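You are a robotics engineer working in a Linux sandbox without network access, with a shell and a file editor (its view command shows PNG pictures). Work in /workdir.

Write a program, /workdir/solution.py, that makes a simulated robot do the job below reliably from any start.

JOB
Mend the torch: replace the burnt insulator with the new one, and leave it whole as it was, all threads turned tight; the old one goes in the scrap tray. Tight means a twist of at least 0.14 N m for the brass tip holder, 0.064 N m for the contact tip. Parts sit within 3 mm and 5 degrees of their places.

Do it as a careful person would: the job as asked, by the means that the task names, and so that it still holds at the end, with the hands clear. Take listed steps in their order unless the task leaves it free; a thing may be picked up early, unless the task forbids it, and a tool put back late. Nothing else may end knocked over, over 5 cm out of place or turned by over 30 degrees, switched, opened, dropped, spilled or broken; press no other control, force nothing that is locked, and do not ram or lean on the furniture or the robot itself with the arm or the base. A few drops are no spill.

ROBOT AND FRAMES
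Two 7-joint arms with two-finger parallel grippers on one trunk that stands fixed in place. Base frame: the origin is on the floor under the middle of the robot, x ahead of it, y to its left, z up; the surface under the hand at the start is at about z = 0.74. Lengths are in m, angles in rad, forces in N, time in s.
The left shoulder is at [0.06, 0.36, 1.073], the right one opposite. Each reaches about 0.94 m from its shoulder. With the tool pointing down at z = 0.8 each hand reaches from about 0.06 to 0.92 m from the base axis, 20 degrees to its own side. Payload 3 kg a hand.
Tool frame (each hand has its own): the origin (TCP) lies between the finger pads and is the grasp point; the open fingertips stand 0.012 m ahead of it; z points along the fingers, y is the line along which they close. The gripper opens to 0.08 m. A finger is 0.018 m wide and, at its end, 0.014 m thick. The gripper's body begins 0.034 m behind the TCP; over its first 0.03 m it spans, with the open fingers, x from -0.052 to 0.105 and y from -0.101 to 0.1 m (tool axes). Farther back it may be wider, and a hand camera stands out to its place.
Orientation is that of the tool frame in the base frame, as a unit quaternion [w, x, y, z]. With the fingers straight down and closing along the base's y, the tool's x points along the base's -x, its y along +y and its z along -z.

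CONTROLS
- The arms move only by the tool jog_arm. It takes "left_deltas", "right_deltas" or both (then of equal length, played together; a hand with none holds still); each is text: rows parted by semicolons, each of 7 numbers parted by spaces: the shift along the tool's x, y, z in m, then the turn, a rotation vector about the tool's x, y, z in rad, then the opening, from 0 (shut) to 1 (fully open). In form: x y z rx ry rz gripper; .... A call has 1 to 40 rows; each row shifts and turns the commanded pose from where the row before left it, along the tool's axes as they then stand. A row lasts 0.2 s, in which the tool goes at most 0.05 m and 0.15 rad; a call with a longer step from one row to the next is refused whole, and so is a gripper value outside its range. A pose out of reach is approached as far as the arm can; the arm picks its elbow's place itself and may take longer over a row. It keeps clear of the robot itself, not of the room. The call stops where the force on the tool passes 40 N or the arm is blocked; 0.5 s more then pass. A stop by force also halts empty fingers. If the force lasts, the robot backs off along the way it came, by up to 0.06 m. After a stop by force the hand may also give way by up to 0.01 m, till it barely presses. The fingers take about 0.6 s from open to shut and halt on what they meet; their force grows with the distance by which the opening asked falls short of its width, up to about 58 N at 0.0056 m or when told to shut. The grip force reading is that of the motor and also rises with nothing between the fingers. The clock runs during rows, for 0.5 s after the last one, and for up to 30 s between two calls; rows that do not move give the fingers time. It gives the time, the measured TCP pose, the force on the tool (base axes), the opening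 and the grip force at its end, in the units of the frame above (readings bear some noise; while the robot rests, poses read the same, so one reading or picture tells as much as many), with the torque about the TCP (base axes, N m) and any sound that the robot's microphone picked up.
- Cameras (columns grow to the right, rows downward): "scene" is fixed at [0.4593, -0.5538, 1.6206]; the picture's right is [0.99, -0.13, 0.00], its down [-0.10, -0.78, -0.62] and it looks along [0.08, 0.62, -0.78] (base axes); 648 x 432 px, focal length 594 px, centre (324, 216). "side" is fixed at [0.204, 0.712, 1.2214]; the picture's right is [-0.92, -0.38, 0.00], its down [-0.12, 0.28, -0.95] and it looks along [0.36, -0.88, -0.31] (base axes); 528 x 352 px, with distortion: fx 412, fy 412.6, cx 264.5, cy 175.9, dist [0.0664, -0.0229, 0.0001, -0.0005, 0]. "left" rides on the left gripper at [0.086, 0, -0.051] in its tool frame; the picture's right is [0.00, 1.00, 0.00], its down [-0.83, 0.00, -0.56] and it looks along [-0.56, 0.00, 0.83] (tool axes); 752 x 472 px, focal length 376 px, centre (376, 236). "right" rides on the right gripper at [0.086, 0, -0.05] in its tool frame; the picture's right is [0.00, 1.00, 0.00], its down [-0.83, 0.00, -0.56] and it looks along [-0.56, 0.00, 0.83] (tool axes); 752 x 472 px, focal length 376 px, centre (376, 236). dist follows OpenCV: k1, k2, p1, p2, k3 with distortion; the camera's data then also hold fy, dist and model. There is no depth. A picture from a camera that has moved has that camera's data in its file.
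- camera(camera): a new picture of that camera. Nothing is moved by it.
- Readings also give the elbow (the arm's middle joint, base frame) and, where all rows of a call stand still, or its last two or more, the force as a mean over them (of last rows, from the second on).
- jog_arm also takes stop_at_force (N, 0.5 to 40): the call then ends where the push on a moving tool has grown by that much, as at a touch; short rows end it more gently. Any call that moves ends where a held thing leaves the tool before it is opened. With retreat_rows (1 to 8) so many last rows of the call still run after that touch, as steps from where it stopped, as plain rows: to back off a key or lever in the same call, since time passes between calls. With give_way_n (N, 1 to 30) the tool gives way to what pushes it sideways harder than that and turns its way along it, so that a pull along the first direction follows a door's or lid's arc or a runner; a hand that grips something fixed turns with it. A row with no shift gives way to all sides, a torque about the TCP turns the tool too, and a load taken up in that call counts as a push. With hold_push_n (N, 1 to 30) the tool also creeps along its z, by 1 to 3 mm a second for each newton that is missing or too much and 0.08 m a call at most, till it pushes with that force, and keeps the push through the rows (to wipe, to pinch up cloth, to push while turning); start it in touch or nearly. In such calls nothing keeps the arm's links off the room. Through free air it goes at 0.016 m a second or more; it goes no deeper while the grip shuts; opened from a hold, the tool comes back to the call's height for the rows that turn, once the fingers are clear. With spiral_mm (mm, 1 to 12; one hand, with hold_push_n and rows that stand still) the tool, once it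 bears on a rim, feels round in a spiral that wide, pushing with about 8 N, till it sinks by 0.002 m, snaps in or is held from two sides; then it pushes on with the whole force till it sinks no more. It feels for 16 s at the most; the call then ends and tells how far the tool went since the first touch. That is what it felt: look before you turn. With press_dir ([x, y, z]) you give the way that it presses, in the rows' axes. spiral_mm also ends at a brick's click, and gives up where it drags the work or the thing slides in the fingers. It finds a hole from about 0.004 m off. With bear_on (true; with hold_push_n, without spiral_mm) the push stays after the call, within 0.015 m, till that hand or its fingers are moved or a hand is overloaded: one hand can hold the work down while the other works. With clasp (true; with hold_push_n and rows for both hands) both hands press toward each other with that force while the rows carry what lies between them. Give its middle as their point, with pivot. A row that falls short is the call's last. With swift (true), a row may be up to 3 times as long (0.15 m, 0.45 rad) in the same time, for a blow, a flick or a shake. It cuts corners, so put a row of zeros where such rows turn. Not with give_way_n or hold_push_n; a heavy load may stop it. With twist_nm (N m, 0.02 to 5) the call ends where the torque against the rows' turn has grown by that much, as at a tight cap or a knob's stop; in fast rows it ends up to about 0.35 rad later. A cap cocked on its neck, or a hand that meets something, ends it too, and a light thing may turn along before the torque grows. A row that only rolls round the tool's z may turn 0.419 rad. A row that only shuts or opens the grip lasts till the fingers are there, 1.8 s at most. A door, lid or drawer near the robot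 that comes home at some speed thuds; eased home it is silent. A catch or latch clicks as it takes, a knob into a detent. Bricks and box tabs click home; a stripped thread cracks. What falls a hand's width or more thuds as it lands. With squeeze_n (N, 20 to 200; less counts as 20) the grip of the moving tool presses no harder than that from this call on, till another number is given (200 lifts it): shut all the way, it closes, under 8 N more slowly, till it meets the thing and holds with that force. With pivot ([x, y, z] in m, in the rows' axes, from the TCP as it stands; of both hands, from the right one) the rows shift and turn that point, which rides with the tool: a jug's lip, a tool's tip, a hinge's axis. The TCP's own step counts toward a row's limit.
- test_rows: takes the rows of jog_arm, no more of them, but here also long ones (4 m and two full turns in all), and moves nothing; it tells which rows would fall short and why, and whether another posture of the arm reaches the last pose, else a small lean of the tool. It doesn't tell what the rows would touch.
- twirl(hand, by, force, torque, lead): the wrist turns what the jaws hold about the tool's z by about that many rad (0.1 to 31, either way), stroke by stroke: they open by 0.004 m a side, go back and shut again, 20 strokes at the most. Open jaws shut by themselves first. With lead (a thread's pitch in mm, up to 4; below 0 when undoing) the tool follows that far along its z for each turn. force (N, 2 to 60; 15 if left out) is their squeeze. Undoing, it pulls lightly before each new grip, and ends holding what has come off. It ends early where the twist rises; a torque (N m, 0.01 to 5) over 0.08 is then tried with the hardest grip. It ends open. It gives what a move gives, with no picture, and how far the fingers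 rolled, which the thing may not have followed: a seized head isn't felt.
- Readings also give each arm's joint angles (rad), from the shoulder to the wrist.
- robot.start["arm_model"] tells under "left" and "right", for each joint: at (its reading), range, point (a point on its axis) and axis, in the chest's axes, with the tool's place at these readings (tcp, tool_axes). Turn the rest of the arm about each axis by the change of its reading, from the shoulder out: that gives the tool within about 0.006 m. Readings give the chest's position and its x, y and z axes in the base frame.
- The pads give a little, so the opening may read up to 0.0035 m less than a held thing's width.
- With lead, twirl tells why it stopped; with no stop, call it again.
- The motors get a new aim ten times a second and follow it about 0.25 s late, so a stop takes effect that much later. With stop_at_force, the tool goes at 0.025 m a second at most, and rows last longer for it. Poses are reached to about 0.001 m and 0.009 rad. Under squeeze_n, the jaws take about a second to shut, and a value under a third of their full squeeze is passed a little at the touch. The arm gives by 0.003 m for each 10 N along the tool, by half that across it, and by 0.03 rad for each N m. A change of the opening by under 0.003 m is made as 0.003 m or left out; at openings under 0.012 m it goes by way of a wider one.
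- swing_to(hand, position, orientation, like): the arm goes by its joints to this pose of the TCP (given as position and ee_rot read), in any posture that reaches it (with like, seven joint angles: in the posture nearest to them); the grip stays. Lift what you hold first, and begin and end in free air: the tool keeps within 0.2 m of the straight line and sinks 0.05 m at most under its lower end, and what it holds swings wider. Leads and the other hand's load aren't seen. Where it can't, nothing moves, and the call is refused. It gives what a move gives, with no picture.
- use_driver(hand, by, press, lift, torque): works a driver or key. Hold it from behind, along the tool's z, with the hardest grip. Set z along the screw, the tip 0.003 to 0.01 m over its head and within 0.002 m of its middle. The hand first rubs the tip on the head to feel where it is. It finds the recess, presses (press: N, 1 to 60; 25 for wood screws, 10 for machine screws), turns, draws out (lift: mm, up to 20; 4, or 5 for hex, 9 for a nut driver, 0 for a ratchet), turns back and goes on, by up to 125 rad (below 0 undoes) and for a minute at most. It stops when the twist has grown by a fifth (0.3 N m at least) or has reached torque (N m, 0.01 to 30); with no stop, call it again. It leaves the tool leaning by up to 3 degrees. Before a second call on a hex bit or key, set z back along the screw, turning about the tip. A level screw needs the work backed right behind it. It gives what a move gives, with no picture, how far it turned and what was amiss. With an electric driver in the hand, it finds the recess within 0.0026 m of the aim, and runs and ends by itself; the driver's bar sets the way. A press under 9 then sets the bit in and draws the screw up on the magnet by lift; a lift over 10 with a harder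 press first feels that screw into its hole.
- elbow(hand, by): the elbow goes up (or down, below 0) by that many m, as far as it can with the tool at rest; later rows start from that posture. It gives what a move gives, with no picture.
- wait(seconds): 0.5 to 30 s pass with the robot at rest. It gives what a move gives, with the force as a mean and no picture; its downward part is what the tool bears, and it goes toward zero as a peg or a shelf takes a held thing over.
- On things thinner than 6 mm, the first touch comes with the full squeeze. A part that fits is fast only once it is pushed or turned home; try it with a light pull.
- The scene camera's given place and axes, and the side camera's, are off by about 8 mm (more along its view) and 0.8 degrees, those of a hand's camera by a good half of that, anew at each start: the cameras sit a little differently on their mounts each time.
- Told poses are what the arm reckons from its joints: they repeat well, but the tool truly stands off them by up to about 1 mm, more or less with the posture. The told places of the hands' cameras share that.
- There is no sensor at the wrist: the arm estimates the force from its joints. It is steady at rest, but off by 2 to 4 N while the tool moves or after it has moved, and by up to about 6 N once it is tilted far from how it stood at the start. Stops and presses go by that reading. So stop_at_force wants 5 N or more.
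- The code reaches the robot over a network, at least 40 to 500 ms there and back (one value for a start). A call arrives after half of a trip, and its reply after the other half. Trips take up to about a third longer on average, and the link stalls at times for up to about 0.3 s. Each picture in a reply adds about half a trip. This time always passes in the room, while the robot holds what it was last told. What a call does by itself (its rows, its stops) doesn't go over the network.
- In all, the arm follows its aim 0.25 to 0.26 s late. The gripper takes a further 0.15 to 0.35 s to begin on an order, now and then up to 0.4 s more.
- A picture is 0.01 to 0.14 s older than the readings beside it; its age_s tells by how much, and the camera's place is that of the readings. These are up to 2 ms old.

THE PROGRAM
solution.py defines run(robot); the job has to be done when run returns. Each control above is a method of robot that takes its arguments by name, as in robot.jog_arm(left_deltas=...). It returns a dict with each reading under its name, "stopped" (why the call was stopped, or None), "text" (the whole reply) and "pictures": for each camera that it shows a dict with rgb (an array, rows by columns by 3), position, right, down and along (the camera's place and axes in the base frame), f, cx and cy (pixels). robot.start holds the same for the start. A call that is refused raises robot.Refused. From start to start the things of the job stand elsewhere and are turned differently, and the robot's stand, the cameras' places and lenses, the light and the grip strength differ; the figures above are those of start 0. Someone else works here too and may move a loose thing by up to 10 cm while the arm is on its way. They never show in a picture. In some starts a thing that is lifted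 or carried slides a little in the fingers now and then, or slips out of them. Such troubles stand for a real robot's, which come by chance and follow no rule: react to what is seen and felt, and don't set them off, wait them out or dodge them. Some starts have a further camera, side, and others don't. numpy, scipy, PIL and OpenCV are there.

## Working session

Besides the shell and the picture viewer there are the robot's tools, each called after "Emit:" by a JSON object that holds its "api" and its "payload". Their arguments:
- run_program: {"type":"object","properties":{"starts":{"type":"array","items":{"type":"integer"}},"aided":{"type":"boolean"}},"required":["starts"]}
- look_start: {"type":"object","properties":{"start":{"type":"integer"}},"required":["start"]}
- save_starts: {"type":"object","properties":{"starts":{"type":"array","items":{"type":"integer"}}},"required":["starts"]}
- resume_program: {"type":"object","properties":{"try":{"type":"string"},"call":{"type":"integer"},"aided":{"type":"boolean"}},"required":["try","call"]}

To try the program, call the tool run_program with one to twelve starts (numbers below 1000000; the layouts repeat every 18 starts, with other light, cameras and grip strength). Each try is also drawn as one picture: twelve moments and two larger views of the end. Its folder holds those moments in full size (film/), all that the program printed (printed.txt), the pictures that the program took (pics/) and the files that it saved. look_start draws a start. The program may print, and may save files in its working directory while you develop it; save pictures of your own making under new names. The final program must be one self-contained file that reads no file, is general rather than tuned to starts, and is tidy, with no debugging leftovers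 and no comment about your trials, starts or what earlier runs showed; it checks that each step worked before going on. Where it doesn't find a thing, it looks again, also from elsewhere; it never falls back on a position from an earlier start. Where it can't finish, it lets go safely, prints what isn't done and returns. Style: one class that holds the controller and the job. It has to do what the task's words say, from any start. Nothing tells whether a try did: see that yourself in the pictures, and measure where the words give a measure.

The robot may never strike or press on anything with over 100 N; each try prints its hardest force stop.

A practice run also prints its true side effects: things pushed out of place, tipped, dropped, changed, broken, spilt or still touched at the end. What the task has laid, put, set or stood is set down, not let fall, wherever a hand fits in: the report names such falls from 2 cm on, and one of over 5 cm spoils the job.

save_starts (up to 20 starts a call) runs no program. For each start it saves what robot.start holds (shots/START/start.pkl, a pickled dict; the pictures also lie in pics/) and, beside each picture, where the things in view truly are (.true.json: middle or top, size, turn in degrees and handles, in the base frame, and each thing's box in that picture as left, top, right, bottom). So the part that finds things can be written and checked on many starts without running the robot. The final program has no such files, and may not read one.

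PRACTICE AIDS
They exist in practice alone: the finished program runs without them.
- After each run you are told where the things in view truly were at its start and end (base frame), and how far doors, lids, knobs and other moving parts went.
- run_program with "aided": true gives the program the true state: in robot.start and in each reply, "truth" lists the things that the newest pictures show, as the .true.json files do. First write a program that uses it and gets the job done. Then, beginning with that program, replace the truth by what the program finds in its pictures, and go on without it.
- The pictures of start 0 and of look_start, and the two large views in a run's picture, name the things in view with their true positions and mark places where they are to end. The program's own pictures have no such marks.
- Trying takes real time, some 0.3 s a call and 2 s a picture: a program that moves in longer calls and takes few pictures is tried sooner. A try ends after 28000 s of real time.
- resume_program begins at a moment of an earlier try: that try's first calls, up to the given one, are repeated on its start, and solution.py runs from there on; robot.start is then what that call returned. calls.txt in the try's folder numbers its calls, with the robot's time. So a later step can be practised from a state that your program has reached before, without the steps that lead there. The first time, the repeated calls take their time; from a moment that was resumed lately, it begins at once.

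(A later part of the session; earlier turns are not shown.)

```bash
cd /workdir && sed -n 850,1260p main.py
```

```text
        """Searches the table for a loose part and measures how it lies."""
        for near in self.leads(part):
            hand, poses = self.viewpoints(near)
            if len(poses):
                self.work_with(hand)
                self.travel(poses[0])
                self.set_gap(.08)
                place = self.match([self.look(pose) for pose in poses], part, near)
                if place.likeness > .35:
                    return place
        raise RuntimeError(f"the {part.name} was not found")

    @staticmethod
    def holds(part, axis):
        """Ways for the pads to hold a part whose axis lies so in the tool: its foot in the tool, its width, a cost."""
        heights = np.arange(.0005, part.rims[-1][0], .001)
        radii = np.interp(heights, *np.array(part.rims).T)
        for height, aside in product(heights[1::3], (0, -.005, .005)):
            foot = np.array([aside, 0, .007]) - height * axis
            line = foot + heights[:, None] * axis
            between = (np.abs(line[:, 0]) < .009) & (line[:, 2] < FINGERTIP)
            radius = radii[between].max()
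            contact = (between & (radii > radius - .0004) & (line[:, 2] > -.009)).sum()
            if contact > 3 and (line[:, 2] - radii * abs(axis[0])).min() > -.030:
                yield foot, 2 * radius, .0004 * max(0, 9 - contact) + .3 * abs(aside) + .02 * abs(height - heights.mean())

    def standing(self, part, foot, axis):
        """The lean at which to put down a part held like this, upright or else lying; and how far that is from upright."""
        axes = self.rotation(np.column_stack([np.zeros((len(LEANS), 4)), LEANS]))[:, 2]
        room = (self.hand_points(.03) @ axes.T).min(0) - (self.rim_points(part, foot, axis) @ axes.T).min(0)
        tilts = np.arccos((axes @ axis).clip(-1, 1))
        topples = tilts > .7 * np.arctan2(self.width(part), part.rims[-1][0])
        tilts[topples] = .8 + np.abs(tilts[topples] - np.pi / 2) / 2
        best = np.argmin(tilts + 100 * np.clip(.0015 - room, 0, None) + 5 * (room < .0005))
        return LEANS[best], tilts[best]

    def square_grasps(self, part, place):
        """Grasps across the part's axis, each as pose, finger gap, cost, width, slack and whether it is the usual one."""
        across = np.arctan2(place.axis[1], place.axis[0])
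        groups = [YAWS] if abs(place.axis[2]) > np.cos(.2) else [[across + turns * np.pi] for turns in range(-2, 3)]
        for yaws, lean in product(groups, LEANS):
            axes = self.rotation([(0, 0, 0, yaw, lean) for yaw in yaws])
            axis = self.unit(place.axis @ axes[0] * [1, 0, 1])
            holds = [(foot, width, .003 + cost + .003 * abs(lean) + .01 * self.standing(part, foot, axis)[1])
                     for foot, width, cost in self.holds(part, axis)]
            if place.upright and lean == 0:
                holds.append((part.grip * UP, self.width(part), 0))
            for (foot, width, cost), (spare, penalty) in product(holds, ((.012, 0), (.007, .002), (.004, .005))):
                for yaw, position in zip(yaws, place.foot - axes @ foot):
                    yield *position, yaw, lean, round(width + spare, 3), cost + penalty, width, SLACK, cost == 0

    def rough_grasps(self, part, place):
        """Grasps from any side, in which the part may turn: good only to get it out of a tight corner."""
        middle = self.middle(part, place)
        points = self.rim_points(part, place.foot, place.axis) - middle
        for yaw, lean in product(YAWS, LEANS[::3]):
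            axes = self.rotation((0, 0, 0, yaw, lean))
            local = points @ axes
            sides = local[np.abs(local[:, 0]) < .011, 1]
            width = np.ptp(sides)
            gap = np.ceil(width / .003 + 1.7) * .003
            for depth, aside in product((.007, .010), (0, -.004, .004)) if gap <= .08 else ():
                position = middle + axes @ [aside, sides.min() + width / 2, -depth]
                yield *position, yaw, lean, gap, .008 + depth + .003 * abs(lean) + .3 * abs(aside), width, width - .007, False

    def plan_grasp(self, part, place, hands):
        """The hand, pose, finger gap and width with which to take a loose part; `plain` if that is its usual grip."""
        options = np.array([*self.square_grasps(part, place), *self.rough_grasps(part, place)])
        for pose in self.missed:
            options[(np.abs(options[:, :5] - pose) < (.02, .02, .02, .35, .2)).all(1), 6] += .004
        plans = []
        for rank, hand in enumerate(hands):
            best, merit = self.choose(hand, options[:, :5], options[:, 5], options[:, 6] + .004 * rank, .006)
            if best is not None:
                gap, _, width, slack, plain = options[best, 5:]
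                plans.append(SimpleNamespace(hand=hand, pose=options[best, :5], gap=gap, width=width, slack=slack,
                                             plain=plain, merit=merit))
        if not plans:
            raise RuntimeError(f"the {part.name} lies where no hand can take it")
        return max(plans, key=lambda plan: plan.merit)

    def pick_up(self, part, hands=("right", "left")):
        """Takes a loose part in its usual grip with the first of these hands; from a free spot if it lies awkwardly."""
        for _ in range(7):
            place = self.places[part] = self.locate(part)
            plan = self.plan_grasp(part, place, hands)
            self.work_with(plan.hand)
            top = self.rim_points(part, place.foot, place.axis)[:, 2].max()
            self.travel([*plan.pose[:2], max(top, plan.pose[2]) + .03, *plan.pose[3:]])
            self.set_gap(plan.gap)
            if self.take(part, plan.pose, place, plan.width, plan.slack):
                del self.places[part]
                self.go(z=plan.pose[2] + .022, step=.005)
                if part is BURNT or (plan.plain and plan.hand == hands[0]):
                    return
                self.set_aside()
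            else:
                self.missed.append(plan.pose)
        raise RuntimeError(f"the {part.name} could not be picked up")

    # ------------------------------------------------------------------ taking and putting

    def take(self, part, pose, place, width=None, slack=SLACK):
        """From right above, goes down to a part and grips it. Tells whether it is in the fingers."""
        width = width or self.width(part)
        above, gap = self.aim[self.hand][2], self.gap[self.hand]
        if self.lower(pose[2], step=.004) < .003:
            axes, position = self.rotation(pose), self.measured()[:3]
            self.shut()
            if self.grips(width, slack):
                width = min(width, self.reading[self.hand + "_finger_gap"] + .003)
                self.held = SimpleNamespace(part=part, width=width, foot=(place.foot - position) @ axes,
                                            axis=place.axis @ axes)
                self.held.foot[1] -= (self.middle(part, place) - position) @ axes[:, 1]
                return True
            self.set_gap(gap)
        self.go(z=above, step=.008)
        return False

    def let_go(self, spare=.009):
        """Takes the weight off the hand and opens it. Gives the place where the part was left."""
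        pose = self.measured()
        self.go(z=pose[2])
        held, self.held = self.held, None
        self.set_gap(held.width + spare)
        axes = self.rotation(self.aim[self.hand])
        return SimpleNamespace(foot=pose[:3] + axes @ held.foot, axis=axes @ held.axis)

    def resting_poses(self, spots, floor, leans):
        """The poses, for each spot, lean and yaw, at which the held part rests on a floor with its middle over the spot."""
        poses = np.array([(*spot, floor, yaw, lean) for spot in spots for lean in leans for yaw in YAWS])
        axes = self.rotation(poses)
        poses[:, :2] -= (axes @ self.middle(self.held.part, self.held))[:, :2]
        poses[:, 2] -= (axes[:, 2] @ self.rim_points(self.held.part, self.held.foot, self.held.axis).T).min(1)
        return poses

    def set_down(self, pose, peg=False, spare=.009):
        """Sets the held part down with the hand at this pose, lets go and rises clear of it."""
        part = self.held.part
        self.carry(pose + [0, 0, .025, 0, 0])
        short = self.slip_on(pose[2] - .001) if peg else self.lower(pose[2] - .002)
        if short > .02:
            raise RuntimeError(f"something is in the way of the {part.name}")
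        place = self.places[part] = self.let_go(spare)
        place.foot[2] -= self.aim[self.hand][2] - pose[2]
        place.pose = self.aim[self.hand].copy()
        place.pose[2] = pose[2]
        self.go(z=self.rim_points(part, place.foot, place.axis)[:, 2].max() + .025, step=.008)

    def set_aside(self):
        """Stands the held part on a free spot in reach of both hands; or lays it there, its top toward the robot."""
        spots = self.bare_spots(.11, (self.aim[self.hand], .1), ((.45, -.05), .15))
        poses = np.column_stack([spots, np.tile([TABLE, 0, 0], (len(spots), 1))])
        spots = spots[self.reachable("left", poses) & self.reachable("right", poses)][::4]
        lean, _ = self.standing(self.held.part, self.held.foot, self.held.axis)
        poses = self.resting_poses(spots, TABLE, [lean])
        costs = np.arange(len(poses)) // len(YAWS) * .0005 + .003 * (self.rotation(poses) @ self.held.axis)[:, 0]
        best, _ = self.choose(self.hand, poses, self.held.width + .012, costs, .01)
        if best is None:
            raise RuntimeError(f"there is no room to set the {self.held.part.name} down")
        self.set_down(poses[best])

    def park(self):
        """Stands the held part on its peg of the rack."""
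        poses = self.resting_poses([self.point_on(self.rack, self.held.part.peg)], RACK_TOP, [0])
        best, _ = self.choose("right", poses, self.held.width + .012, 0, .012)
        if best is None:
            return self.set_aside()
        self.set_down(poses[best], peg=True)

    def fetch(self, part):
        """Takes a part from where the hand has left it."""
        place = self.places[part]
        self.use("right")
        self.travel([*place.pose[:2], place.foot[2] + part.rims[-1][0] + .025, *place.pose[3:]])
        self.set_gap(self.width(part) + .012)
        if not self.take(part, place.pose, place):
            raise RuntimeError(f"the {part.name} is not where it was left")
        del self.places[part]
        self.go(z=place.pose[2] + .022, step=.004)

    def scrap(self):
        """Stands the held part in the tray, with the other hand if this one does not reach."""
        if self.tray is None:
            raise RuntimeError("the scrap tray was not found")
        for _ in range(2):
            spots = [self.point_on(self.tray, ahead) for ahead in (0, -.02, .02)]
            poses = self.resting_poses(spots, TRAY_FLOOR, LEANS[3:-3])
            costs = .01 * np.abs(poses[:, 4]) + .003 * (np.arange(len(poses)) >= len(poses) / 3)
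            best, _ = self.choose(self.hand, poses, self.held.width + .007, costs, .006)
            if best is not None:
                break
            self.set_aside()
            self.pick_up(BURNT, ["left" if self.hand == "right" else "right"])
        else:
            raise RuntimeError("the scrap tray is out of reach")
        self.carry(poses[best] + [0, 0, .055, 0, 0])
        self.set_down(poses[best], spare=.007)
        round_it = np.r_[self.places[BURNT].foot[:2], TRAY_FLOOR] + .022 * CIRCLE
        if self.share([self.look()], "table", round_it) > .1:
            raise RuntimeError("the scrap tray is not where it was")

    # ------------------------------------------------------------------ work on the torch

    def over_torch(self, z):
        """The right hand's pose on the torch's axis."""
        return np.array([*self.axis, z, self.bearing("right", self.axis) + 1.1, 0])

    def home(self, part):
        """The height of a part's foot on the torch, as the right arm reckons it."""
        return part.home + self.sag

    @staticmethod
    def top_under(part):
        """The top of what a part goes over on the torch."""
        return TORCH_TOP if part is NOZZLE else STUB_TOP

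    def hover(self, top, gap):
        """Brings the empty right hand over the torch, clear of this height, with the fingers at a gap."""
        self.use("right")
        pose = self.over_torch(top + .022)
        if np.linalg.norm(self.aim["right"][:2] - self.axis) > .005:
            self.go(z=max(self.aim["right"][2], pose[2], TORCH_TOP + .03), step=.03)
            self.travel(self.over_torch(max(pose[2], TORCH_TOP + .03)))
        self.go(z=pose[2], step=.01)
        self.go(pose, turn=.4)
        self.reset_aim()
        self.set_gap(gap)

    def feel(self, part, above=0., force=TOUCH):
        """Bears on a part on the torch with the fingertips. Gives how far it sits above its place; below 0 if missing."""
        gap, height = part.probe
        top = max(part.home + part.rims[-1][0] + above, STUB_TOP)
        self.hover(top, gap)
        depth = .004 + (force - TOUCH) * .0003
        offset = self.lower(self.home(part) + height + FINGERTIP - depth, force=force) - depth
        self.go(z=top + .022, step=.01)
        return offset

    def take_off(self, part, offset=0.):
        """Takes the topmost part off the torch, where it sits so far above its place."""
        foot = self.home(part) + offset
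        self.hover(max(foot + part.rims[-1][0], STUB_TOP), self.width(part) + .012)
        if part is HOLDER:
            foot = self.unscrew(foot)
        pose = self.over_torch(foot + part.grip)
        if not self.take(part, pose, SimpleNamespace(foot=np.r_[self.axis, foot], axis=UP)):
            raise RuntimeError(f"the {part.name} could not be gripped on the torch")
        clear = self.top_under(part) + part.grip
        self.go(z=min(clear, pose[2] + .026), step=.003)
        self.go(z=clear + .018, step=.008)
        if self.aim["right"][2] < clear:
            raise RuntimeError(f"the {part.name} does not come off")

    def stroke(self, start, end, squeeze):
        """One turn of the wrist on the tip holder: back with open fingers, grip, and round; each to a height and yaw."""
        self.set_gap(.028)
        self.go(z=start[0], yaw=start[1], turn=.4)
        self.shut(squeeze)
        if not self.grips(self.width(HOLDER)):
            raise RuntimeError("the tip holder is not between the fingers")
        self.go(z=end[0], yaw=end[1], turn=.4)

    def is_fast(self):
        """Tries what the fingers grip with a light pull, and tells whether it stayed."""
        z, before = self.aim[self.hand][2], self.measured()[2]
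        self.go(z=z + .004, step=.002)
        rise = self.measured()[2] - before
        self.go(z=z, step=.002)
        return rise < .002

    def unscrew(self, foot):
        """Turns the tip holder off its thread and leaves it standing there. Gives the height of its foot."""
        low, high = self.bearing("right", self.axis) + YAW_RANGE["right"]
        loose = max(foot, self.home(HOLDER) + THREAD_LENGTH)
        if self.lower(foot + HOLDER.grip, step=.004) > .003:
            raise RuntimeError("the fingers could not get down to the tip holder")
        for _ in range(9):
            before, foot = foot, min(loose, foot + PITCH * (high - low) / (2 * np.pi))
            self.stroke((before + HOLDER.grip, low), (foot + HOLDER.grip, high), FULL_SQUEEZE)
            if foot == loose and not self.is_fast():
                self.set_gap(.028)
                self.hover(foot + HOLDER.rims[-1][0], .028)
                return foot
        raise RuntimeError("the tip holder does not come loose")

    def screw_on(self):
        """Runs the tip holder, which the hand has set on its thread, down to its seat."""
        low, high = self.bearing("right", self.axis) + YAW_RANGE["right"]
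        z = self.home(HOLDER) + THREAD_LENGTH + HOLDER.grip - .0015
        self.go(z=self.aim["right"][2] - .0007, yaw=low, turn=.3)
        self.let_go()
        self.hover(HOLDER.home + THREAD_LENGTH + HOLDER.rims[-1][0], .028)
        if self.lower(z, step=.004) > .003:
            raise RuntimeError("the tip holder does not sit on its thread")
        for _ in range(5):
            self.stroke((z + PITCH * (high - low) / (2 * np.pi), high), (z, low), LIGHT_SQUEEZE)
        self.shut()
        if not self.is_fast():
            raise RuntimeError("the tip holder's thread did not take")
        self.set_gap(.028)

    def tighten(self, name, z, width, twist=None):
        """Proves the twist, if one is given; then turns on till the pads slip, so that nothing backs off."""
        for count in range(5 if twist else 0):
            self.hover(TORCH_TOP, .028)
            self.lower(z, step=.004)
            self.reading = self.robot.twirl(hand="right", by=2, force=58, torque=twist, lead=PITCH * 1000)
            proved = "rose to the torque" in str(self.reading["stopped"])
            self.aim["right"], self.aim_is_exact["right"], self.gap["right"] = self.measured(), False, 0.
            self.set_gap(.028)
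            if proved:
                break
            if count == 4:
                raise RuntimeError(f"the {name} does not get tight")
        self.hover(TORCH_TOP, .028)
        self.lower(z, step=.004)
        self.shut()
        if not self.grips(width):
            raise RuntimeError(f"the {name} is not between the fingers")
        self.go(yaw=self.aim["right"][3] - 1.2, turn=.08)
        self.set_gap(.028)

    def put_on(self):
        """Sets the held part in its place on the torch, and feels whether it sits there."""
        part = self.held.part
        pose = self.over_torch(self.home(part) + THREAD_LENGTH * (part is HOLDER))
        pose[:3] -= self.rotation(pose) @ self.held.foot
        self.carry(pose + [0, 0, self.top_under(part) + .02 - part.home, 0, 0])
        if part is NOZZLE:
            short = self.lower(pose[2])
            if short < .035:
                short = self.lower(pose[2] - .006, step=.001, force=FIRM_PUSH)
        else:
            short = self.slip_on(pose[2] - .001)
        if short > .024:
            raise RuntimeError(f"the {part.name} does not go on")
        if part is HOLDER:
            self.screw_on()
            self.tighten(part.name, self.home(part) + part.grip, self.width(part), HOLDER_TWIST)
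            self.tighten("contact tip", self.home(part) + TIP_GRIP, TIP_WIDTH, TIP_TWIST)
            self.tighten(part.name, self.home(part) + part.grip, self.width(part))
        else:
            self.let_go()
        offset = self.feel(part, above=.025)
        if offset > .0015:
            offset = self.feel(part, offset, FIRM_PUSH)
        if abs(offset) > .0018:
            raise RuntimeError(f"the {part.name} does not sit in its place")

    # ------------------------------------------------------------------ the job

    def recover(self, part):
        """Takes a part up again after a mishap: from the torch if it is there, or else from wherever it lies."""
        if part not in self.places:
            offset = self.feel(part, above=.05)
            if offset > -.002:
                return self.take_off(part, offset)
        elif part is BURNT:
            self.note_scenery(self.overviews(OVERVIEWS[0]))
        self.pick_up(part)

    def back_off(self):
        """Frees the hand after a mishap, setting down what it still holds."""
        self.aim[self.hand], self.aim_is_exact[self.hand] = self.measured(), False
        if not self.held:
            self.gap[self.hand], gap = 0., self.reading[self.hand + "_finger_gap"]
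            self.set_gap(min(.08, gap + .008))
        on_torch = self.axis is not None and np.linalg.norm(self.aim[self.hand][:2] - self.axis) < .02
        self.go(z=max(self.aim[self.hand][2] + .03, (TORCH_TOP + .06) * on_torch), step=.008)
        if self.held:
            self.set_aside()

    def transfer(self, part, get, put):
        """Gets a part and puts it in its next place; after a mishap, finds it and tries again."""
        self.stem = self.top_under(part)
        for attempt in range(5):
            try:
                if attempt:
                    self.back_off()
                (self.recover if attempt else get)(part)
                return put()
            except (RuntimeError, self.robot.Refused) as mishap:
                print(f"Mishap: {mishap}")
        raise RuntimeError(f"the {part.name} could not be brought to its place")

    def run(self):
        steps = [(f"take the {part.name} off", part, self.take_off, self.park) for part in PARKED]
        steps += [("scrap the burnt insulator", BURNT, self.take_off, self.scrap),
                  ("fit the new insulator", NEW, self.pick_up, self.put_on)]
        steps += [(f"put the {part.name} back", part, self.fetch, self.put_on) for part in PARKED[::-1]]
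        try:
            self.survey()
            while steps:
                self.transfer(*steps[0][1:])
                steps.pop(0)
            print("The torch is mended and the burnt insulator is in the scrap tray.")
        except (RuntimeError, self.robot.Refused) as trouble:
            print(f"Stopped: {trouble}. Not done: {', '.join(step[0] for step in steps)}.")
        try:
            self.back_off()
            self.travel(REST[self.hand])
        except (RuntimeError, self.robot.Refused) as trouble:
            print(f"The hand could not be withdrawn: {trouble}.")


def run(robot):
    TorchRepair(robot).run()
```

```bash
cd /workdir && cat dev.py && cat exp_slip.py && cat lg.py && cat rp.py && cat ed.py && cat fk.py && cat t15.py
```

```text
# ---- practice only: logs every call with the truth beside it
import pickle as _pickle, time as _time, traceback as _tb
np.set_printoptions(suppress=True, precision=4, linewidth=200)
_NOTES = []
def _note(*a, show=False):
    line = ' '.join(str(x) for x in a); _NOTES.append(line)
    if show: print(line, flush=True)
class _Spy:
    def __init__(s, robot):
        s.r = robot; s.start = robot.start; s.Refused = robot.Refused; s.log = []; s.job = None; s.t = 0; s.hook = None
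    def __getattr__(s, name):
        def call(**k):
            try: out = getattr(s.r, name)(**k)
            except s.Refused as e:
                _note('  [%d] REFUSED' % len(s.log), name, str(e)[:150], show=True); raise
            s.t = out.get('time', s.t)
            held = s.job.held if s.job else None
            s.log.append(dict(n=len(s.log) + 1, call=name, args=k, where=[f.name for f in _tb.extract_stack()[:-1] if f.name not in ('wrapped', 'transfer')][-7:],
                              out={a: b for a, b in out.items() if a != 'pictures'},
                              held=held and (held.part.name, held.foot.copy(), held.axis.copy())))
            heard = [l for l in out['text'].split('\n') if l.startswith('heard')]
            stop = out.get('stopped') or ''
            if heard or stop:
                hard = 'lower' not in s.log[-1]['where'] and name != 'twirl' and stop and 'slip_on' not in s.log[-1]['where']
                _note('  [%d t=%.0f]' % (len(s.log), s.t), '/'.join(s.log[-1]['where'][-5:-1]), heard, stop[:110], show=bool(hard or any('thud' in h or 'crack' in h for h in heard)))
            return out
        return call
def _wrap(job, spy, name, fmt):
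    f = getattr(job, name)
    def wrapped(*a, **k):
        t = _time.process_time(); r = f(*a, **k)
        _note('[%d]' % len(spy.log), name, fmt(a, k, r), 'cpu %.1f' % (_time.process_time() - t)); return r
    setattr(job, name, wrapped)
def run(robot):
    spy = _Spy(robot); job = spy.job = TorchRepair(spy)
    _wrap(job, spy, 'feel', lambda a, k, r: '%s %s %.1f' % (a[0].name, a[2:], r * 1000))
    _wrap(job, spy, 'slip_on', lambda a, k, r: '%.1f' % (r * 1000))
    _wrap(job, spy, 'match', lambda a, k, r: '%s near %s -> %s %s up %s like %.2f' % (a[1].name, a[2], job.middle(a[1], r), r.axis, r.upright, r.likeness))
    _wrap(job, spy, 'plan_grasp', lambda a, k, r: r)
    _wrap(job, spy, 'adjust', lambda a, k, r: r)
    if '_experiment' in globals(): _experiment(job, spy)
    try: job.run()
    except Exception: print(_tb.format_exc())
    finally:
        _note('calls', len(spy.log), 'time', spy.t, 'cpu', int(_time.process_time()), show=True)
        _note('calls axis', job.axis, 'torch', job.torch, 'rack', job.rack, 'mount', job.mount, 'tray', job.tray)
        _pickle.dump(spy.log, open('log.pkl', 'wb')); open('notes.txt', 'w').write('\n'.join(_NOTES) + '\n')


# ---- practice only: lets go of carried parts at random moments, to exercise the recovery
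def _experiment(job, spy):
    rng = np.random.default_rng(int(abs(spy.start['right_position'][0]) * 1e4) + int(spy.start['pictures']['right']['rgb'].sum()) % 100000)
    real = spy.r; state = dict(left=None)
    class Dropper:
        def __getattr__(s, name): return getattr(real, name)
        def jog_arm(s, **k):
            key = job.hand + '_deltas'
            if state['left'] is not None and job.held and job.gap[job.hand] == 0 and 'hold_push_n' not in k:
                rows = [r.split() for r in k[key].split(';')]
                for i, r in enumerate(rows):
                    state['left'] -= np.linalg.norm([float(x) for x in r[:3]])
                    if state['left'] < 0:
                        state['left'] = None
                        rows = rows[:i + 2]
                        for r2 in rows[i:]: r2[6] = str((job.held.width + .006) / .08)
                        out = real.jog_arm(**{key: ';'.join(' '.join(r) for r in rows)})
                        real.wait(seconds=.5)
                        out = real.jog_arm(**{key: '0 0 0 0 0 0 0'})
                        _note('DROP', len(spy.log), job.held.part.name, np.array(out[job.hand + '_position']), show=True)
                        return dict(out, stopped='the held thing left the tool')
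            return real.jog_arm(**k)
    spy.r = Dropper()
    transfer = job.transfer
    def wrapped(*a):
        state['left'] = rng.uniform(0, .5) if rng.random() < _CHANCE else None
        return transfer(*a)
    job.transfer = wrapped
_CHANCE = .5
import pickle,sys,glob,numpy as np
from scipy.spatial.transform import Rotation as Rot
np.set_printoptions(suppress=True,precision=1,linewidth=220)
N={'gas nozzle':('gas nozzle',.0345),'tip holder':('brass tip holder',.0125),'diffuser':('diffuser',.009),'nozzle ring':('steel nozzle ring',.0055),'burnt insulator':('burnt insulator',.01),'new insulator':('new insulator',.01)}
def rd(n): 
    n=str(n).split('.'); d=glob.glob('runs/%03d_start%s'%(int(n[0]),n[1] if len(n)>1 else '*'))[0]; return d,pickle.load(open(d+'/log.pkl','rb'))
if __name__=='__main__':
  d,L=rd(sys.argv[1]); a,b=(int(sys.argv[2]),int(sys.argv[3])) if len(sys.argv)>2 else (0,9999)
  watch=sys.argv[4:] 
  for e in L:
    if not a<=e['n']<=b: continue
    o=e['out']; s='%d %s %s'%(e['n'],e['call'][:4],'/'.join(w for w in e['where'][:-1] if w not in('run','jog','<module>')))[:48]
    s=s.ljust(48)
    h='left' if 'left_deltas' in e['args'] or e['args'].get('hand')=='left' else 'right'
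    if h+'_position' in o:
        p=np.array(o[h+'_position']);R=Rot.from_quat(np.roll(o[h+'_ee_rot'],-1)).as_matrix()
        s+=' t%.0f %s p%s y%.2f F%s g%.1f/%.0f'%(o['time'],h[0],p*1000,np.arctan2(-R[0,1],R[1,1]),np.array(o[h+'_wrist_force']),o[h+'_finger_gap']*1000,o[h+'_grip_force'])
    for t in o.get('truth',[]):
        if 'centre' in t and ((e['held'] and N[e['held'][0]][0] in t['name']) or any(w in t['name'] for w in watch)):
            s+=' |%s %s y%d t%s'%(t['name'][:5],(np.array(t['centre'])*1000).astype(int),t['yaw'],t.get('tilt'))
            if e['held'] and N[e['held'][0]][0] in t['name'] and h+'_position' in o: s+=' d%s'%(((np.array(t['centre'])-p)@R-e['held'][1]-N[e['held'][0]][1]*e['held'][2])*1000)
    print(s,'STOP' if o.get('stopped') else '',*[l for l in o['text'].split('\n') if l.startswith('heard')])
"""offline access to a logged run"""
import pickle,json,glob,numpy as np,cv2,importlib
from types import SimpleNamespace
from PIL import Image
import main,lg
from off import load
from montage import montage
np.set_printoptions(suppress=True,precision=4,linewidth=200)
class Run:
    def __init__(s,n):
        s.dir,s.L=lg.rd(n); s.start=int(s.dir.split('start')[1])
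        s.files=sorted([f for f in glob.glob(s.dir+'/pics/*.png') if '/000_' not in f],key=lambda f:int(f.split('/')[-1].split('_')[0]))
        txt=open((glob.glob(s.dir+'/notes.txt')+[s.dir+'/printed.txt'])[0]).read(); import re
        last=txt[txt.rindex('calls '):]
        num=lambda key:np.array([float(x) for x in re.search(key+r"[^\[]*\[([^\]]*)\]",last).group(1).replace(',',' ').split()])
        j=s.job=main.TorchRepair(SimpleNamespace(start=s.reading(1)))
        j.axis,j.torch,j.rack=num('axis'),num('torch'),num('rack'); j.mount={'left':num("'left'"),'right':num("'right'")}
    def reading(s,n):
        return [e['out'] for e in s.L if e['n']<=n and 'time' in e['out']][-1]
    def pics(s,where=''):
        return [e['n'] for e in s.L if e['call']=='camera' and where in '/'.join(e['where'])]
    def view(s,n):
        e=s.L[n-1]; h=e['args']['camera']; j=s.job; j.reading=s.reading(n); j.hand=h
        j.held=None
        if e['held']:
            part=[p for p in vars(main).values() if isinstance(p,main.Part) and p.name==e['held'][0]][0]
            j.held=SimpleNamespace(part=part,width=j.width(part),foot=e['held'][1],axis=e['held'][2])
        v=j.view(load(s.files[s.pics().index(n)]),h); v.truth={t['name']:t for t in e['out'].get('truth',[])}; v.n=n
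        return v
    def overlay(s,v,P,half=90,S=4,mask=None,dots=None):
        im=cv2.resize(v.rgb.astype(np.uint8),None,fx=S,fy=S,interpolation=cv2.INTER_CUBIC)
        uv=(s.job.project(v,P)+.5)*S-.5
        for u in uv: cv2.circle(im,tuple(int(x) for x in u.round()),1,(255,0,255),-1)
        if dots is not None:
            for u in (dots+.5)*S-.5: cv2.circle(im,tuple(int(x) for x in u.round()),1,(0,255,255),-1)
        c=((uv.max(0)+uv.min(0))/2).astype(int); h=half*S
        return Image.fromarray(im).crop((c[0]-h,c[1]-h,c[0]+h,c[1]+h))
def rebuilt(n,part=None):
    r=Run(n); j=r.job; vs=[r.view(k) for k in r.pics()[:5]]; j.held=None; j.hand='right'
    j.note_scenery(vs); r.first=vs
    bare=np.max([j.from_above(v,j.mask(v,'table')) for v in vs],axis=0); j.bare=main.CELL*cv2.distanceTransform(cv2.medianBlur(bare,3),cv2.DIST_L2,5)
    return r,j
class Ed:
    def __init__(e,f='main.py'): e.f=f; e.s=open(f).read()
    def rep(e,a,b):
        assert e.s.count(a)==1,(e.s.count(a),a); e.s=e.s.replace(a,b)
    def between(e,a,b,new):
        i=e.s.index(a); j=e.s.index(b,i+1); e.s=e.s[:i]+new+e.s[j:]
    def save(e): open(e.f,'w').write(e.s)
import pickle,glob,numpy as np,lg
from scipy.spatial.transform import Rotation as Rot
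np.set_printoptions(suppress=True,precision=3,linewidth=200)
M=pickle.load(open('shots/9/start.pkl','rb'))['arm_model']
def fk(h,q):
    m=M[h]; P=np.array(m['point']+[m['tcp']]); A=np.array(m['axis'])
    for i in range(7):
        R=Rot.from_rotvec(A[i]*(q[i]-m['at'][i])); P[i+1:]=P[i]+R.apply(P[i+1:]-P[i]); 
        if i<6: A[i+1:]=R.apply(A[i+1:])
    return P+[0,0,1.0726],A
if __name__=='__main__':
  from main import SHOULDER
  rows=[]
  for run in ('19.9','19.17','19.4','19.10','18.28','18.20','18.31'):
    d,L=lg.rd(run)
    for e in L:
        o=e['out']; h='left' if 'left_deltas' in e['args'] else 'right'
        if 'time' not in o or o[h+'_position'][2]>.9: continue
        P,A=fk(h,o[h+'_joint angles']); along=A[6]; fl=np.array(o[h+'_position'])-.207*along
        u=SHOULDER[h]-fl; u-=along*(u@along); u/=np.linalg.norm(u); n=np.cross(along,u)
        ut=(P[5]-P[6])/.088
        rows.append((np.degrees(np.arccos(-along[2])),np.degrees(np.arctan2(ut@n,ut@u)),A[5]@n,np.linalg.norm(P[7]-o[h+'_position']),h=='left'))
        if run=='19.9' and e['n']==156: print(P[5],A[5],fl+.088*u,n,np.array([.69,-.15,.8915])-P[5])
  rows=np.array(rows)
  for left in (0,1):
   for lo,hi in((0,2),(2,12),(12,30),(30,60)):
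    r=rows[(rows[:,0]>=lo)&(rows[:,0]<hi)&(rows[:,4]==left)]
    if len(r): print(left,lo,hi,len(r),np.percentile(r[:,1],[0,5,50,95,100]),r[:,2].mean(),r[:,3].max())
import lg,sys,numpy as np
np.set_printoptions(suppress=True,precision=2,linewidth=200)
for run in sys.argv[1:]:
    d,L=lg.rd(run); print(run); last=None
    for i,e in enumerate(L):
        if ('feel' in e['where'] and 'lower' in e['where']) or ('survey' in e['where'] and 'look' in e['where'] and e['call']!='camera' and run in('21.11',)):
            o=e['out']; q=np.array(o['right_joint angles'])
            if last is None or np.abs(q-last).max()>.08: print('  ',e['n'],'got %.1f'%(o['right_position'][2]*1000),q,np.array(o['right_elbow']))
            last=q
```

```bash
cd /workdir && python3 t15.py 21.11 21.9 21.1 21.13 && cat runs/021_start11/notes.txt | cut -c1-220 | tail -90
```

```text
21.11
   14 got 985.3 [-0.25  0.67  0.65  1.46 -0.42  1.16  1.13] [ 0.31 -0.37  1.28]
   16 got 985.0 [-0.39  0.76  0.87  1.45 -0.6   1.21 -0.09] [ 0.32 -0.4   1.27]
   18 got 985.5 [-0.48  0.86  1.03  1.44 -0.75  1.27 -1.22] [ 0.33 -0.42  1.25]
   20 got 985.0 [-0.55  0.97  1.19  1.42 -0.91  1.35 -2.36] [ 0.34 -0.44  1.23]
   22 got 970.3 [-0.98  0.93  1.21  1.58 -0.9   1.28 -2.63] [ 0.28 -0.54  1.24]
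   25 got 949.8 [-0.87  0.8   0.99  1.61 -0.72  1.14 -1.2 ] [ 0.28 -0.51  1.26]
   27 got 950.1 [-0.72  0.67  0.76  1.63 -0.51  1.05  0.29] [ 0.28 -0.48  1.28]
   34 got 949.9 [-0.48  0.85  0.97  1.51 -0.73  1.18 -0.71] [ 0.33 -0.42  1.25]
   136 got 877.0 [-0.32  0.83  0.7   1.56 -0.61  0.98 -0.77] [ 0.34 -0.4   1.24]
   193 got 874.8 [-2.22 -0.95  2.23  1.53  0.82  1.08 -1.52] [ 0.28 -0.17  1.22]
   270 got 875.1 [-2.08 -1.18  1.94  1.51  1.13  1.25 -1.63] [ 0.27 -0.13  1.17]
   625 got 875.1 [-2.17 -1.01  2.14  1.52  0.91  1.12 -1.56] [ 0.28 -0.16  1.2 ]
21.9
   34 got 949.1 [-0.55  0.84  1.12  1.68 -0.82  1.17 -0.64] [ 0.32 -0.43  1.26]
   97 got 943.2 [-0.47  0.74  0.97  1.7  -0.69  1.08 -0.7 ] [ 0.31 -0.41  1.27]
   148 got 892.1 [-2.06 -0.81  2.23  1.71  0.74  1.   -1.52] [ 0.24 -0.16  1.25]
   219 got 873.8 [-1.93 -1.02  2.02  1.69  1.02  1.13 -1.65] [ 0.23 -0.12  1.21]
   274 got 873.8 [-1.89 -1.12  1.93  1.68  1.13  1.2  -1.69] [ 0.23 -0.1   1.19]
   521 got 945.3 [-1.96 -0.83  2.05  1.68  0.81  1.15 -1.56] [ 0.23 -0.15  1.26]
   613 got 944.7 [-1.91 -0.9   1.97  1.68  0.88  1.19 -1.59] [ 0.22 -0.13  1.24]
21.1
   34 got 948.6 [-0.64  0.66  1.21  2.   -0.74  1.02 -0.62] [ 0.28 -0.43  1.31]
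   52 got 963.7 [-0.62  0.58  1.19  2.   -0.65  1.01 -0.68] [ 0.27 -0.41  1.32]
   132 got 891.2 [-0.39  0.57  0.89  2.04 -0.62  0.82 -0.69] [ 0.28 -0.38  1.31]
   184 got 875.0 [-1.74 -0.7   2.14  2.02  0.8   0.87 -1.61] [ 0.17 -0.14  1.28]
   236 got 873.2 [-1.5  -1.27  1.71  1.97  1.35  1.33 -1.84] [ 0.12 -0.05  1.15]
   298 got 877.1 [-1.52 -1.14  1.78  1.98  1.24  1.22 -1.8 ] [ 0.13 -0.06  1.19]
   426 got 946.3 [-1.62 -0.62  1.97  2.01  0.69  0.99 -1.56] [ 0.15 -0.15  1.31]
   452 got 948.4 [-1.69 -0.53  2.07  2.02  0.58  0.94 -1.48] [ 0.15 -0.18  1.33]
21.13
   34 got 948.6 [-0.53  0.76  1.13  1.81 -0.78  1.1  -0.64] [ 0.31 -0.42  1.28]
   147 got 891.7 [-2.01 -0.66  2.35  1.85  0.59  0.89 -1.47] [ 0.21 -0.17  1.29]
   261 got 877.2 [-1.88 -0.8   2.19  1.83  0.8   0.95 -1.57] [ 0.2  -0.13  1.26]
   389 got 946.1 [-1.8  -0.73  2.06  1.81  0.73  1.07 -1.55] [ 0.19 -0.14  1.28]
[28] adjust (array([ 0.0002,  0.0015,  0.0126, -0.0001,  0.0147, -0.0002,  0.741 , -0.4192,  1.5717]), array([721.,  75.,   0.,   0.])) cpu 3.0
[28] adjust (array([ 0.0008,  0.0014,  0.0116, -0.0015,  0.0128, -0.001 ,  0.741 , -0.4193,  1.5718,  0.7399, -0.1985,  0.7415, -0.1988, -0.0003]), array([476.,  48., 381., 104.])) cpu 4.0
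  [34 t=67] survey/feel/lower/go [] stopped in row 7 (right hand): the force on the tool changed by as much as was asked; the commanded pose now l
  [35 t=69] survey/feel/lower/go [] stopped in row 3 (right hand): the force on the tool changed by as much as was asked; the commanded pose now l
[36] feel gas nozzle () 1.9 cpu 0.0
  [43 t=81] run/run/take_off/go ['heard: pop'] 
  [49 t=95] set_down/slip_on/lower/go [] stopped in row 13 (right hand): the force on the tool changed by as much as was asked; the commanded pose now 
  [50 t=96] set_down/slip_on/lower/go [] stopped in row 2 (right hand): the force on the tool changed by as much as was asked; the commanded pose now l
  [52 t=115] set_down/slip_on/lower/go [] stopped in row 2 (right hand): the force on the tool changed by as much as was asked; the commanded pose now l
[52] slip_on 3.1 cpu 0.0
[92] slip_on 2.2 cpu 0.0
  [109 t=226] set_down/slip_on/lower/go [] stopped in row 14 (right hand): the force on the tool changed by as much as was asked; the commanded pose now 
  [110 t=228] set_down/slip_on/lower/go [] stopped in row 2 (right hand): the force on the tool changed by as much as was asked; the commanded pose now l
[110] slip_on 2.9 cpu 0.0
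DROP 125 nozzle ring [ 0.6477 -0.24    0.7915]
  [126 t=257] set_down/carry/travel/go [] the held thing left the tool
[137] feel nozzle ring () -3.9 cpu 0.0
[154] match nozzle ring near [ 0.652  -0.234   0.7548] -> [ 0.6479 -0.2284  0.7455] [0. 0. 1.] up True like 0.70 cpu 2.5
[154] plan_grasp namespace(hand='right', pose=array([ 0.6479, -0.2284,  0.7548,  1.    ,  0.    ]), gap=np.float64(0.04), width=np.float64(0.0276), slack=np.float64(0.0045), plain=np.float64(1.0), merit=np.float64(0.0053
  [165 t=338] set_down/slip_on/lower/go [] stopped in row 13 (right hand): the force on the tool changed by as much as was asked; the commanded pose now 
[166] slip_on 1.2 cpu 0.0
DROP 182 burnt insulator [0.6508 0.0504 0.8151]
  [183 t=372] scrap/carry/travel/go [] the held thing left the tool
[194] feel burnt insulator () -4.1 cpu 0.0
[210] match burnt insulator near [0.652 0.026 0.757] -> [0.6522 0.028  0.75  ] [0. 0. 1.] up True like 0.56 cpu 3.7
[210] plan_grasp namespace(hand='right', pose=array([0.6522, 0.028 , 0.7565, 2.3   , 0.    ]), gap=np.float64(0.039), width=np.float64(0.027), slack=np.float64(0.0045), plain=np.float64(1.0), merit=np.float64(0.002400730
[230] match new insulator near [0.812 0.054 0.75 ] -> [0.8109 0.0537 0.75  ] [0. 0. 1.] up True like 0.51 cpu 2.6
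[230] plan_grasp namespace(hand='right', pose=array([0.8071, 0.0527, 0.7563, 3.4   , 0.6   ]), gap=np.float64(0.039), width=np.float64(0.027), slack=np.float64(0.0045), plain=np.float64(0.0), merit=np.float64(-0.00109475
  [241 t=495] set_aside/set_down/lower/go [] stopped in row 14 (right hand): the force on the tool changed by as much as was asked; the commanded pose now 
  [242 t=497] set_aside/set_down/lower/go [] stopped in row 3 (right hand): the force on the tool changed by as much as was asked; the commanded pose now l
[251] match new insulator near [ 0.4885 -0.0473  0.75  ] -> [ 0.4883 -0.0467  0.75  ] [0. 0. 1.] up True like 0.57 cpu 3.4
[251] plan_grasp namespace(hand='right', pose=array([ 0.4883, -0.0467,  0.7565,  1.4   ,  0.    ]), gap=np.float64(0.039), width=np.float64(0.027), slack=np.float64(0.0045), plain=np.float64(1.0), merit=np.float64(0.0051
  [260 t=538] put_on/slip_on/lower/go [] stopped in row 19 (right hand): the force on the tool changed by as much as was asked; the commanded pose now 
  [261 t=539] put_on/slip_on/lower/go [] stopped in row 3 (right hand): the force on the tool changed by as much as was asked; the commanded pose now l
  [262 t=546] run/run/put_on/slip_on [] stopped in row 2 (right hand): it sank and bears again, or is held from two sides; the commanded pose is now t
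[263] slip_on -0.8 cpu 0.0
[271] feel new insulator () -3.8 cpu 0.0
[279] feel new insulator () -3.7 cpu 0.0
[294] match new insulator near [0.818 0.052 0.757] -> [0.8384 0.0261 0.7666] [-0.5584 -0.2108 -0.8023] up False like 0.38 cpu 2.0
[294] plan_grasp namespace(hand='right', pose=array([0.8336, 0.0244, 0.7713, 3.5025, 0.75  ]), gap=np.float64(0.039), width=np.float64(0.027), slack=np.float64(0.0045), plain=np.float64(0.0), merit=np.float64(-0.00894127
  [295] REFUSED swing_to it found no way there; nothing moved
  [296] REFUSED swing_to it found no way there; nothing moved
[305] match new insulator near [0.8384 0.0261 0.7666] -> [0.8464 0.0357 0.7608] [-0.6025 -0.2202 -0.7671] up False like 0.32 cpu 1.9
[319] match new insulator near [0.818 0.052 0.757] -> [0.8365 0.0336 0.7661] [-0.5623 -0.2079 -0.8004] up False like 0.36 cpu 2.5
[319] plan_grasp namespace(hand='left', pose=array([ 0.8325,  0.0321,  0.7715, -2.7874,  0.6   ]), gap=np.float64(0.039), width=np.float64(0.027), slack=np.float64(0.0045), plain=np.float64(0.0), merit=np.float64(-0.0122
[327] adjust (array([ 0.0016, -0.0032,  0.0086,  0.0021, -0.0107, -0.0047,  0.741 , -0.4193,  1.5718,  0.7399, -0.1985,  0.7415, -0.1988, -0.0003]), array([249.,  16., 129.,   0.])) cpu 2.7
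[339] match new insulator near [0.8365 0.0336 0.7661] -> [0.8564 0.0064 0.7622] [-0.5999 -0.2228 -0.7684] up False like 0.34 cpu 2.5
[353] match new insulator near [0.818 0.052 0.757] -> [0.8391 0.0341 0.764 ] [-0.5613 -0.208  -0.8011] up False like 0.36 cpu 1.8
[353] plan_grasp namespace(hand='left', pose=array([ 0.8337,  0.0321,  0.768 , -2.7868,  0.9   ]), gap=np.float64(0.039), width=np.float64(0.027), slack=np.float64(0.0045), plain=np.float64(0.0), merit=np.float64(-0.0131
[367] match new insulator near [0.8391 0.0341 0.764 ] -> [0.8656 0.0461 0.7652] [0.6184 0.2223 0.7538] up False like 0.31 cpu 1.5
[382] match new insulator near [0.818 0.052 0.757] -> [0.8418 0.038  0.7608] [-0.5588 -0.2079 -0.8028] up False like 0.35 cpu 2.2
[382] plan_grasp namespace(hand='left', pose=array([ 0.8363,  0.036 ,  0.7648, -2.7854,  0.9   ]), gap=np.float64(0.039), width=np.float64(0.027), slack=np.float64(0.0045), plain=np.float64(0.0), merit=np.float64(-0.0172
[395] match new insulator near [0.8418 0.038  0.7608] -> [0.8609 0.0345 0.7722] [-0.5883 -0.2606 -0.7655] up False like 0.37 cpu 2.3
[395] plan_grasp namespace(hand='left', pose=array([ 0.8555,  0.0361,  0.7766, -3.2   ,  0.9   ]), gap=np.float64(0.036000000000000004), width=np.float64(0.029005897463673692), slack=np.float64(0.022005897463673693), pla
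[409] match new insulator near [0.8609 0.0345 0.7722] -> [0.8716 0.0455 0.7634] [-0.6498 -0.273  -0.7094] up False like 0.37 cpu 2.3
[409] plan_grasp namespace(hand='left', pose=array([ 0.8636,  0.0451,  0.7646, -3.    ,  0.9   ]), gap=np.float64(0.036000000000000004), width=np.float64(0.02839901828692935), slack=np.float64(0.02139901828692935), plain
[426] match new insulator near [0.8716 0.0455 0.7634] -> [0.8726 0.0645 0.7563] [0.6072 0.2302 0.7605] up False like 0.28 cpu 2.4
[441] match new insulator near [0.818 0.052 0.757] -> [0.8393 0.0288 0.7653] [-0.5638 -0.2053 -0.8   ] up False like 0.36 cpu 2.4
[441] plan_grasp namespace(hand='right', pose=array([0.8346, 0.0271, 0.77  , 3.4908, 0.75  ]), gap=np.float64(0.039), width=np.float64(0.027), slack=np.float64(0.0045), plain=np.float64(0.0), merit=np.float64(-0.01291760
  [442] REFUSED swing_to it found no way there; nothing moved
  [443] REFUSED swing_to it found no way there; nothing moved
[454] match new insulator near [0.8393 0.0288 0.7653] -> [0.8546 0.0335 0.7811] [0.6264 0.2202 0.7477] up False like 0.37 cpu 2.4
[454] plan_grasp namespace(hand='left', pose=array([ 0.8516,  0.0325,  0.7881, -2.8036,  0.9   ]), gap=np.float64(0.039), width=np.float64(0.027), slack=np.float64(0.0045), plain=np.float64(0.0), merit=np.float64(-0.0141
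[468] match new insulator near [0.8546 0.0335 0.7811] -> [0.8695 0.0441 0.7656] [-0.6518 -0.2865 -0.7022] up False like 0.37 cpu 2.4
[468] plan_grasp namespace(hand='left', pose=array([ 0.8614,  0.0438,  0.7668, -3.    ,  0.9   ]), gap=np.float64(0.036000000000000004), width=np.float64(0.0284777373130616), slack=np.float64(0.0214777373130616), plain=n
[486] match new insulator near [0.8695 0.0441 0.7656] -> [0.872  0.0648 0.7563] [0.6072 0.2276 0.7613] up False like 0.27 cpu 2.3
[502] match new insulator near [0.818 0.052 0.757] -> [0.8391 0.0255 0.7663] [-0.5608 -0.2066 -0.8017] up False like 0.38 cpu 2.4
[502] plan_grasp namespace(hand='right', pose=array([0.8343, 0.0238, 0.771 , 3.4946, 0.75  ]), gap=np.float64(0.039), width=np.float64(0.027), slack=np.float64(0.0045), plain=np.float64(0.0), merit=np.float64(-0.01693420
  [503] REFUSED swing_to it found no way there; nothing moved
  [504] REFUSED swing_to it found no way there; nothing moved
[513] match new insulator near [0.8391 0.0255 0.7663] -> [ 0.8609 -0.0024  0.7609] [-0.6027 -0.225  -0.7656] up False like 0.33 cpu 2.4
[528] match new insulator near [0.818 0.052 0.757] -> [0.8394 0.0346 0.7635] [-0.5597 -0.2063 -0.8026] up False like 0.37 cpu 2.4
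[528] plan_grasp namespace(hand='left', pose=array([ 0.8363,  0.0355,  0.7698, -0.    , -0.45  ]), gap=np.float64(0.036000000000000004), width=np.float64(0.02868848610718623), slack=np.float64(0.021688486107186232), plai
[541] match new insulator near [0.8394 0.0346 0.7635] -> [0.842  0.0057 0.7812] [-0.6611 -0.2486 -0.7079] up False like 0.29 cpu 2.4
[555] match new insulator near [0.818 0.052 0.757] -> [0.8409 0.0293 0.7642] [-0.562  -0.2094 -0.8002] up False like 0.36 cpu 2.2
[555] plan_grasp namespace(hand='left', pose=array([ 0.8381,  0.0311,  0.7705, -3.3   ,  0.45  ]), gap=np.float64(0.036000000000000004), width=np.float64(0.028796039379076783), slack=np.float64(0.021796039379076784), pla
[570] match new insulator near [0.8409 0.0293 0.7642] -> [0.8495 0.038  0.7542] [-0.6082 -0.2153 -0.764 ] up False like 0.34 cpu 2.3
[585] match new insulator near [0.818 0.052 0.757] -> [0.8433 0.027  0.7631] [-0.5581 -0.2103 -0.8027] up False like 0.35 cpu 1.8
[589] match new insulator near [0.688 0.098 0.757] -> [0.676  0.0868 0.769 ] [-0.8234 -0.0719 -0.5628] up False like 0.30 cpu 2.1
[593] match new insulator near [ 0.668 -0.014  0.757] -> [0.687  0.0104 0.7582] [-0.8141 -0.0587 -0.5778] up False like 0.33 cpu 2.5
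[608] match new insulator near [ 0.816 -0.194  0.757] -> [ 0.7909 -0.2146  0.7713] [ 0.8909  0.0105 -0.4541] up False like 0.33 cpu 2.1
[616] match new insulator near [ 0.766 -0.136  0.757] -> [ 0.7605 -0.1194  0.7661] [ 0.0022  0.8158 -0.5783] up False like 0.25 cpu 2.9
[626] feel new insulator () -3.8 cpu 0.0
[642] match new insulator near [0.818 0.052 0.757] -> [0.8436 0.0253 0.7745] [0.5459 0.219  0.8087] up False like 0.32 cpu 2.3
[646] match new insulator near [ 0.672 -0.014  0.757] -> [0.6759 0.0045 0.7692] [-0.746  -0.0465 -0.6643] up False like 0.36 cpu 2.7
[653] match new insulator near [0.6759 0.0045 0.7692] -> [0.6782 0.031  0.7805] [-0.943  -0.0557 -0.328 ] up False like 0.36 cpu 3.0
[653] plan_grasp namespace(hand='right', pose=array([ 0.6803,  0.0311,  0.7886,  0.059 , -0.45  ]), gap=np.float64(0.039), width=np.float64(0.027), slack=np.float64(0.0045), plain=np.float64(0.0), merit=np.float64(-0.005
[664] match new insulator near [0.6782 0.031  0.7805] -> [0.6825 0.0217 0.7666] [-0.8914 -0.0409 -0.4514] up False like 0.44 cpu 2.8
calls 668 time 1546.8 cpu 175
calls axis [ 0.7399 -0.1985] torch [ 0.7415 -0.1988 -0.0003] rack [ 0.741  -0.4193  1.5718] mount {'left': array([ 0.0016, -0.0032,  0.0086,  0.0021, -0.0107, -0.0047]), 'right': array([ 0.0008,  0.0014,  0.0116, -0.0015
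```

```bash
cd /workdir && cat runs/021_start10/notes.txt | cut -c1-260 | tail -60
```

```text
[28] adjust (array([ 0.0021, -0.0006,  0.0156,  0.0028,  0.0027,  0.0071,  0.6383, -0.3716,  1.5699]), array([852.,  98.,   0.,   0.])) cpu 2.0
[28] adjust (array([ 0.0035, -0.0002,  0.0154,  0.0042, -0.0015,  0.0059,  0.6383, -0.3716,  1.5695,  0.639 , -0.1512,  0.6393, -0.1516, -0.0052]), array([482.,  53., 385., 103.])) cpu 3.6
  [34 t=60] survey/feel/lower/go [] stopped in row 8 (right hand): the force on the tool changed by as much as was asked; the commanded pose now l
  [35 t=62] survey/feel/lower/go [] stopped in row 2 (right hand): the force on the tool changed by as much as was asked; the commanded pose now l
[36] feel gas nozzle () -0.3 cpu 0.0
  [43 t=74] run/run/take_off/go ['heard: pop'] 
DROP 45 gas nozzle [ 0.5738 -0.1938  0.9967]
  [46 t=82] set_down/carry/travel/go [] the held thing left the tool
[57] feel gas nozzle () -4.4 cpu 0.0
[72] match gas nozzle near [ 0.676  -0.226   0.7692] -> [ 0.6605 -0.2223  0.7538] [ 0.9725 -0.2326  0.0106] up False like 0.50 cpu 3.7
[72] plan_grasp namespace(hand='right', pose=array([ 0.6581, -0.2201,  0.7645,  0.6   , -0.45  ]), gap=np.float64(0.069), width=np.float64(0.06133621533130333), slack=np.float64(0.05433621533130333), plain=np.float64(0.0), merit=np.float64(-0.01990030712944428
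  [79 t=155] run/recover/pick_up/go [] stopped in row 5 (right hand): the held thing left the tool; the commanded pose is now the measured one
[90] feel gas nozzle () -4.2 cpu 0.0
[107] match gas nozzle near [ 0.678  -0.22    0.7692] -> [ 0.6635 -0.2198  0.7536] [ 0.9996  0.0183 -0.0193] up False like 0.31 cpu 4.3
[115] match gas nozzle near [ 0.644  -0.22    0.7692] -> [ 0.6622 -0.2198  0.7535] [0.9964 0.0847 0.0029] up False like 0.51 cpu 4.5
[115] plan_grasp namespace(hand='right', pose=array([ 0.661 , -0.2195,  0.7642,  0.7   , -0.45  ]), gap=np.float64(0.051000000000000004), width=np.float64(0.044244197133068916), slack=np.float64(0.03724419713306892), plain=np.float64(0.0), merit=np.float64(-0.
  [122 t=252] run/recover/pick_up/go [] stopped in row 4 (right hand): the held thing left the tool; the commanded pose is now the measured one
[133] feel gas nozzle () -3.8 cpu 0.0
[148] match gas nozzle near [ 0.678  -0.222   0.7692] -> [ 0.6619 -0.2211  0.7534] [0.9997 0.0258 0.0006] up False like 0.50 cpu 3.8
[148] plan_grasp namespace(hand='right', pose=array([ 0.6602, -0.2203,  0.7642,  0.7   , -0.45  ]), gap=np.float64(0.057), width=np.float64(0.049232598143010724), slack=np.float64(0.042232598143010724), plain=np.float64(0.0), merit=np.float64(-0.01843708384674
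  [155 t=327] run/recover/pick_up/go [] stopped in row 3 (right hand): the held thing left the tool; the commanded pose is now the measured one
[166] feel gas nozzle () -3.7 cpu 0.0
[185] match gas nozzle near [ 0.678  -0.218   0.7692] -> [ 0.6617 -0.218   0.7535] [ 0.9942  0.1075 -0.0068] up False like 0.43 cpu 4.3
[185] plan_grasp namespace(hand='right', pose=array([ 0.6608, -0.2182,  0.7642,  0.7   , -0.45  ]), gap=np.float64(0.048), width=np.float64(0.04277099605216343), slack=np.float64(0.03577099605216343), plain=np.float64(0.0), merit=np.float64(-0.0191466242844954
  [193 t=408] set_down/carry/travel/go [] stopped in row 1 (right hand): the held thing left the tool; the commanded pose is now the measured one
calls 199 time 419.8 cpu 75
calls axis [ 0.639  -0.1512] torch [ 0.6393 -0.1516 -0.0052] rack [ 0.6383 -0.3716  1.5695] mount {'left': array([0., 0., 0., 0., 0., 0.]), 'right': array([ 0.0035, -0.0002,  0.0154,  0.0042, -0.0015,  0.0059])} tray [0.5532 0.0428 1.3078]
```

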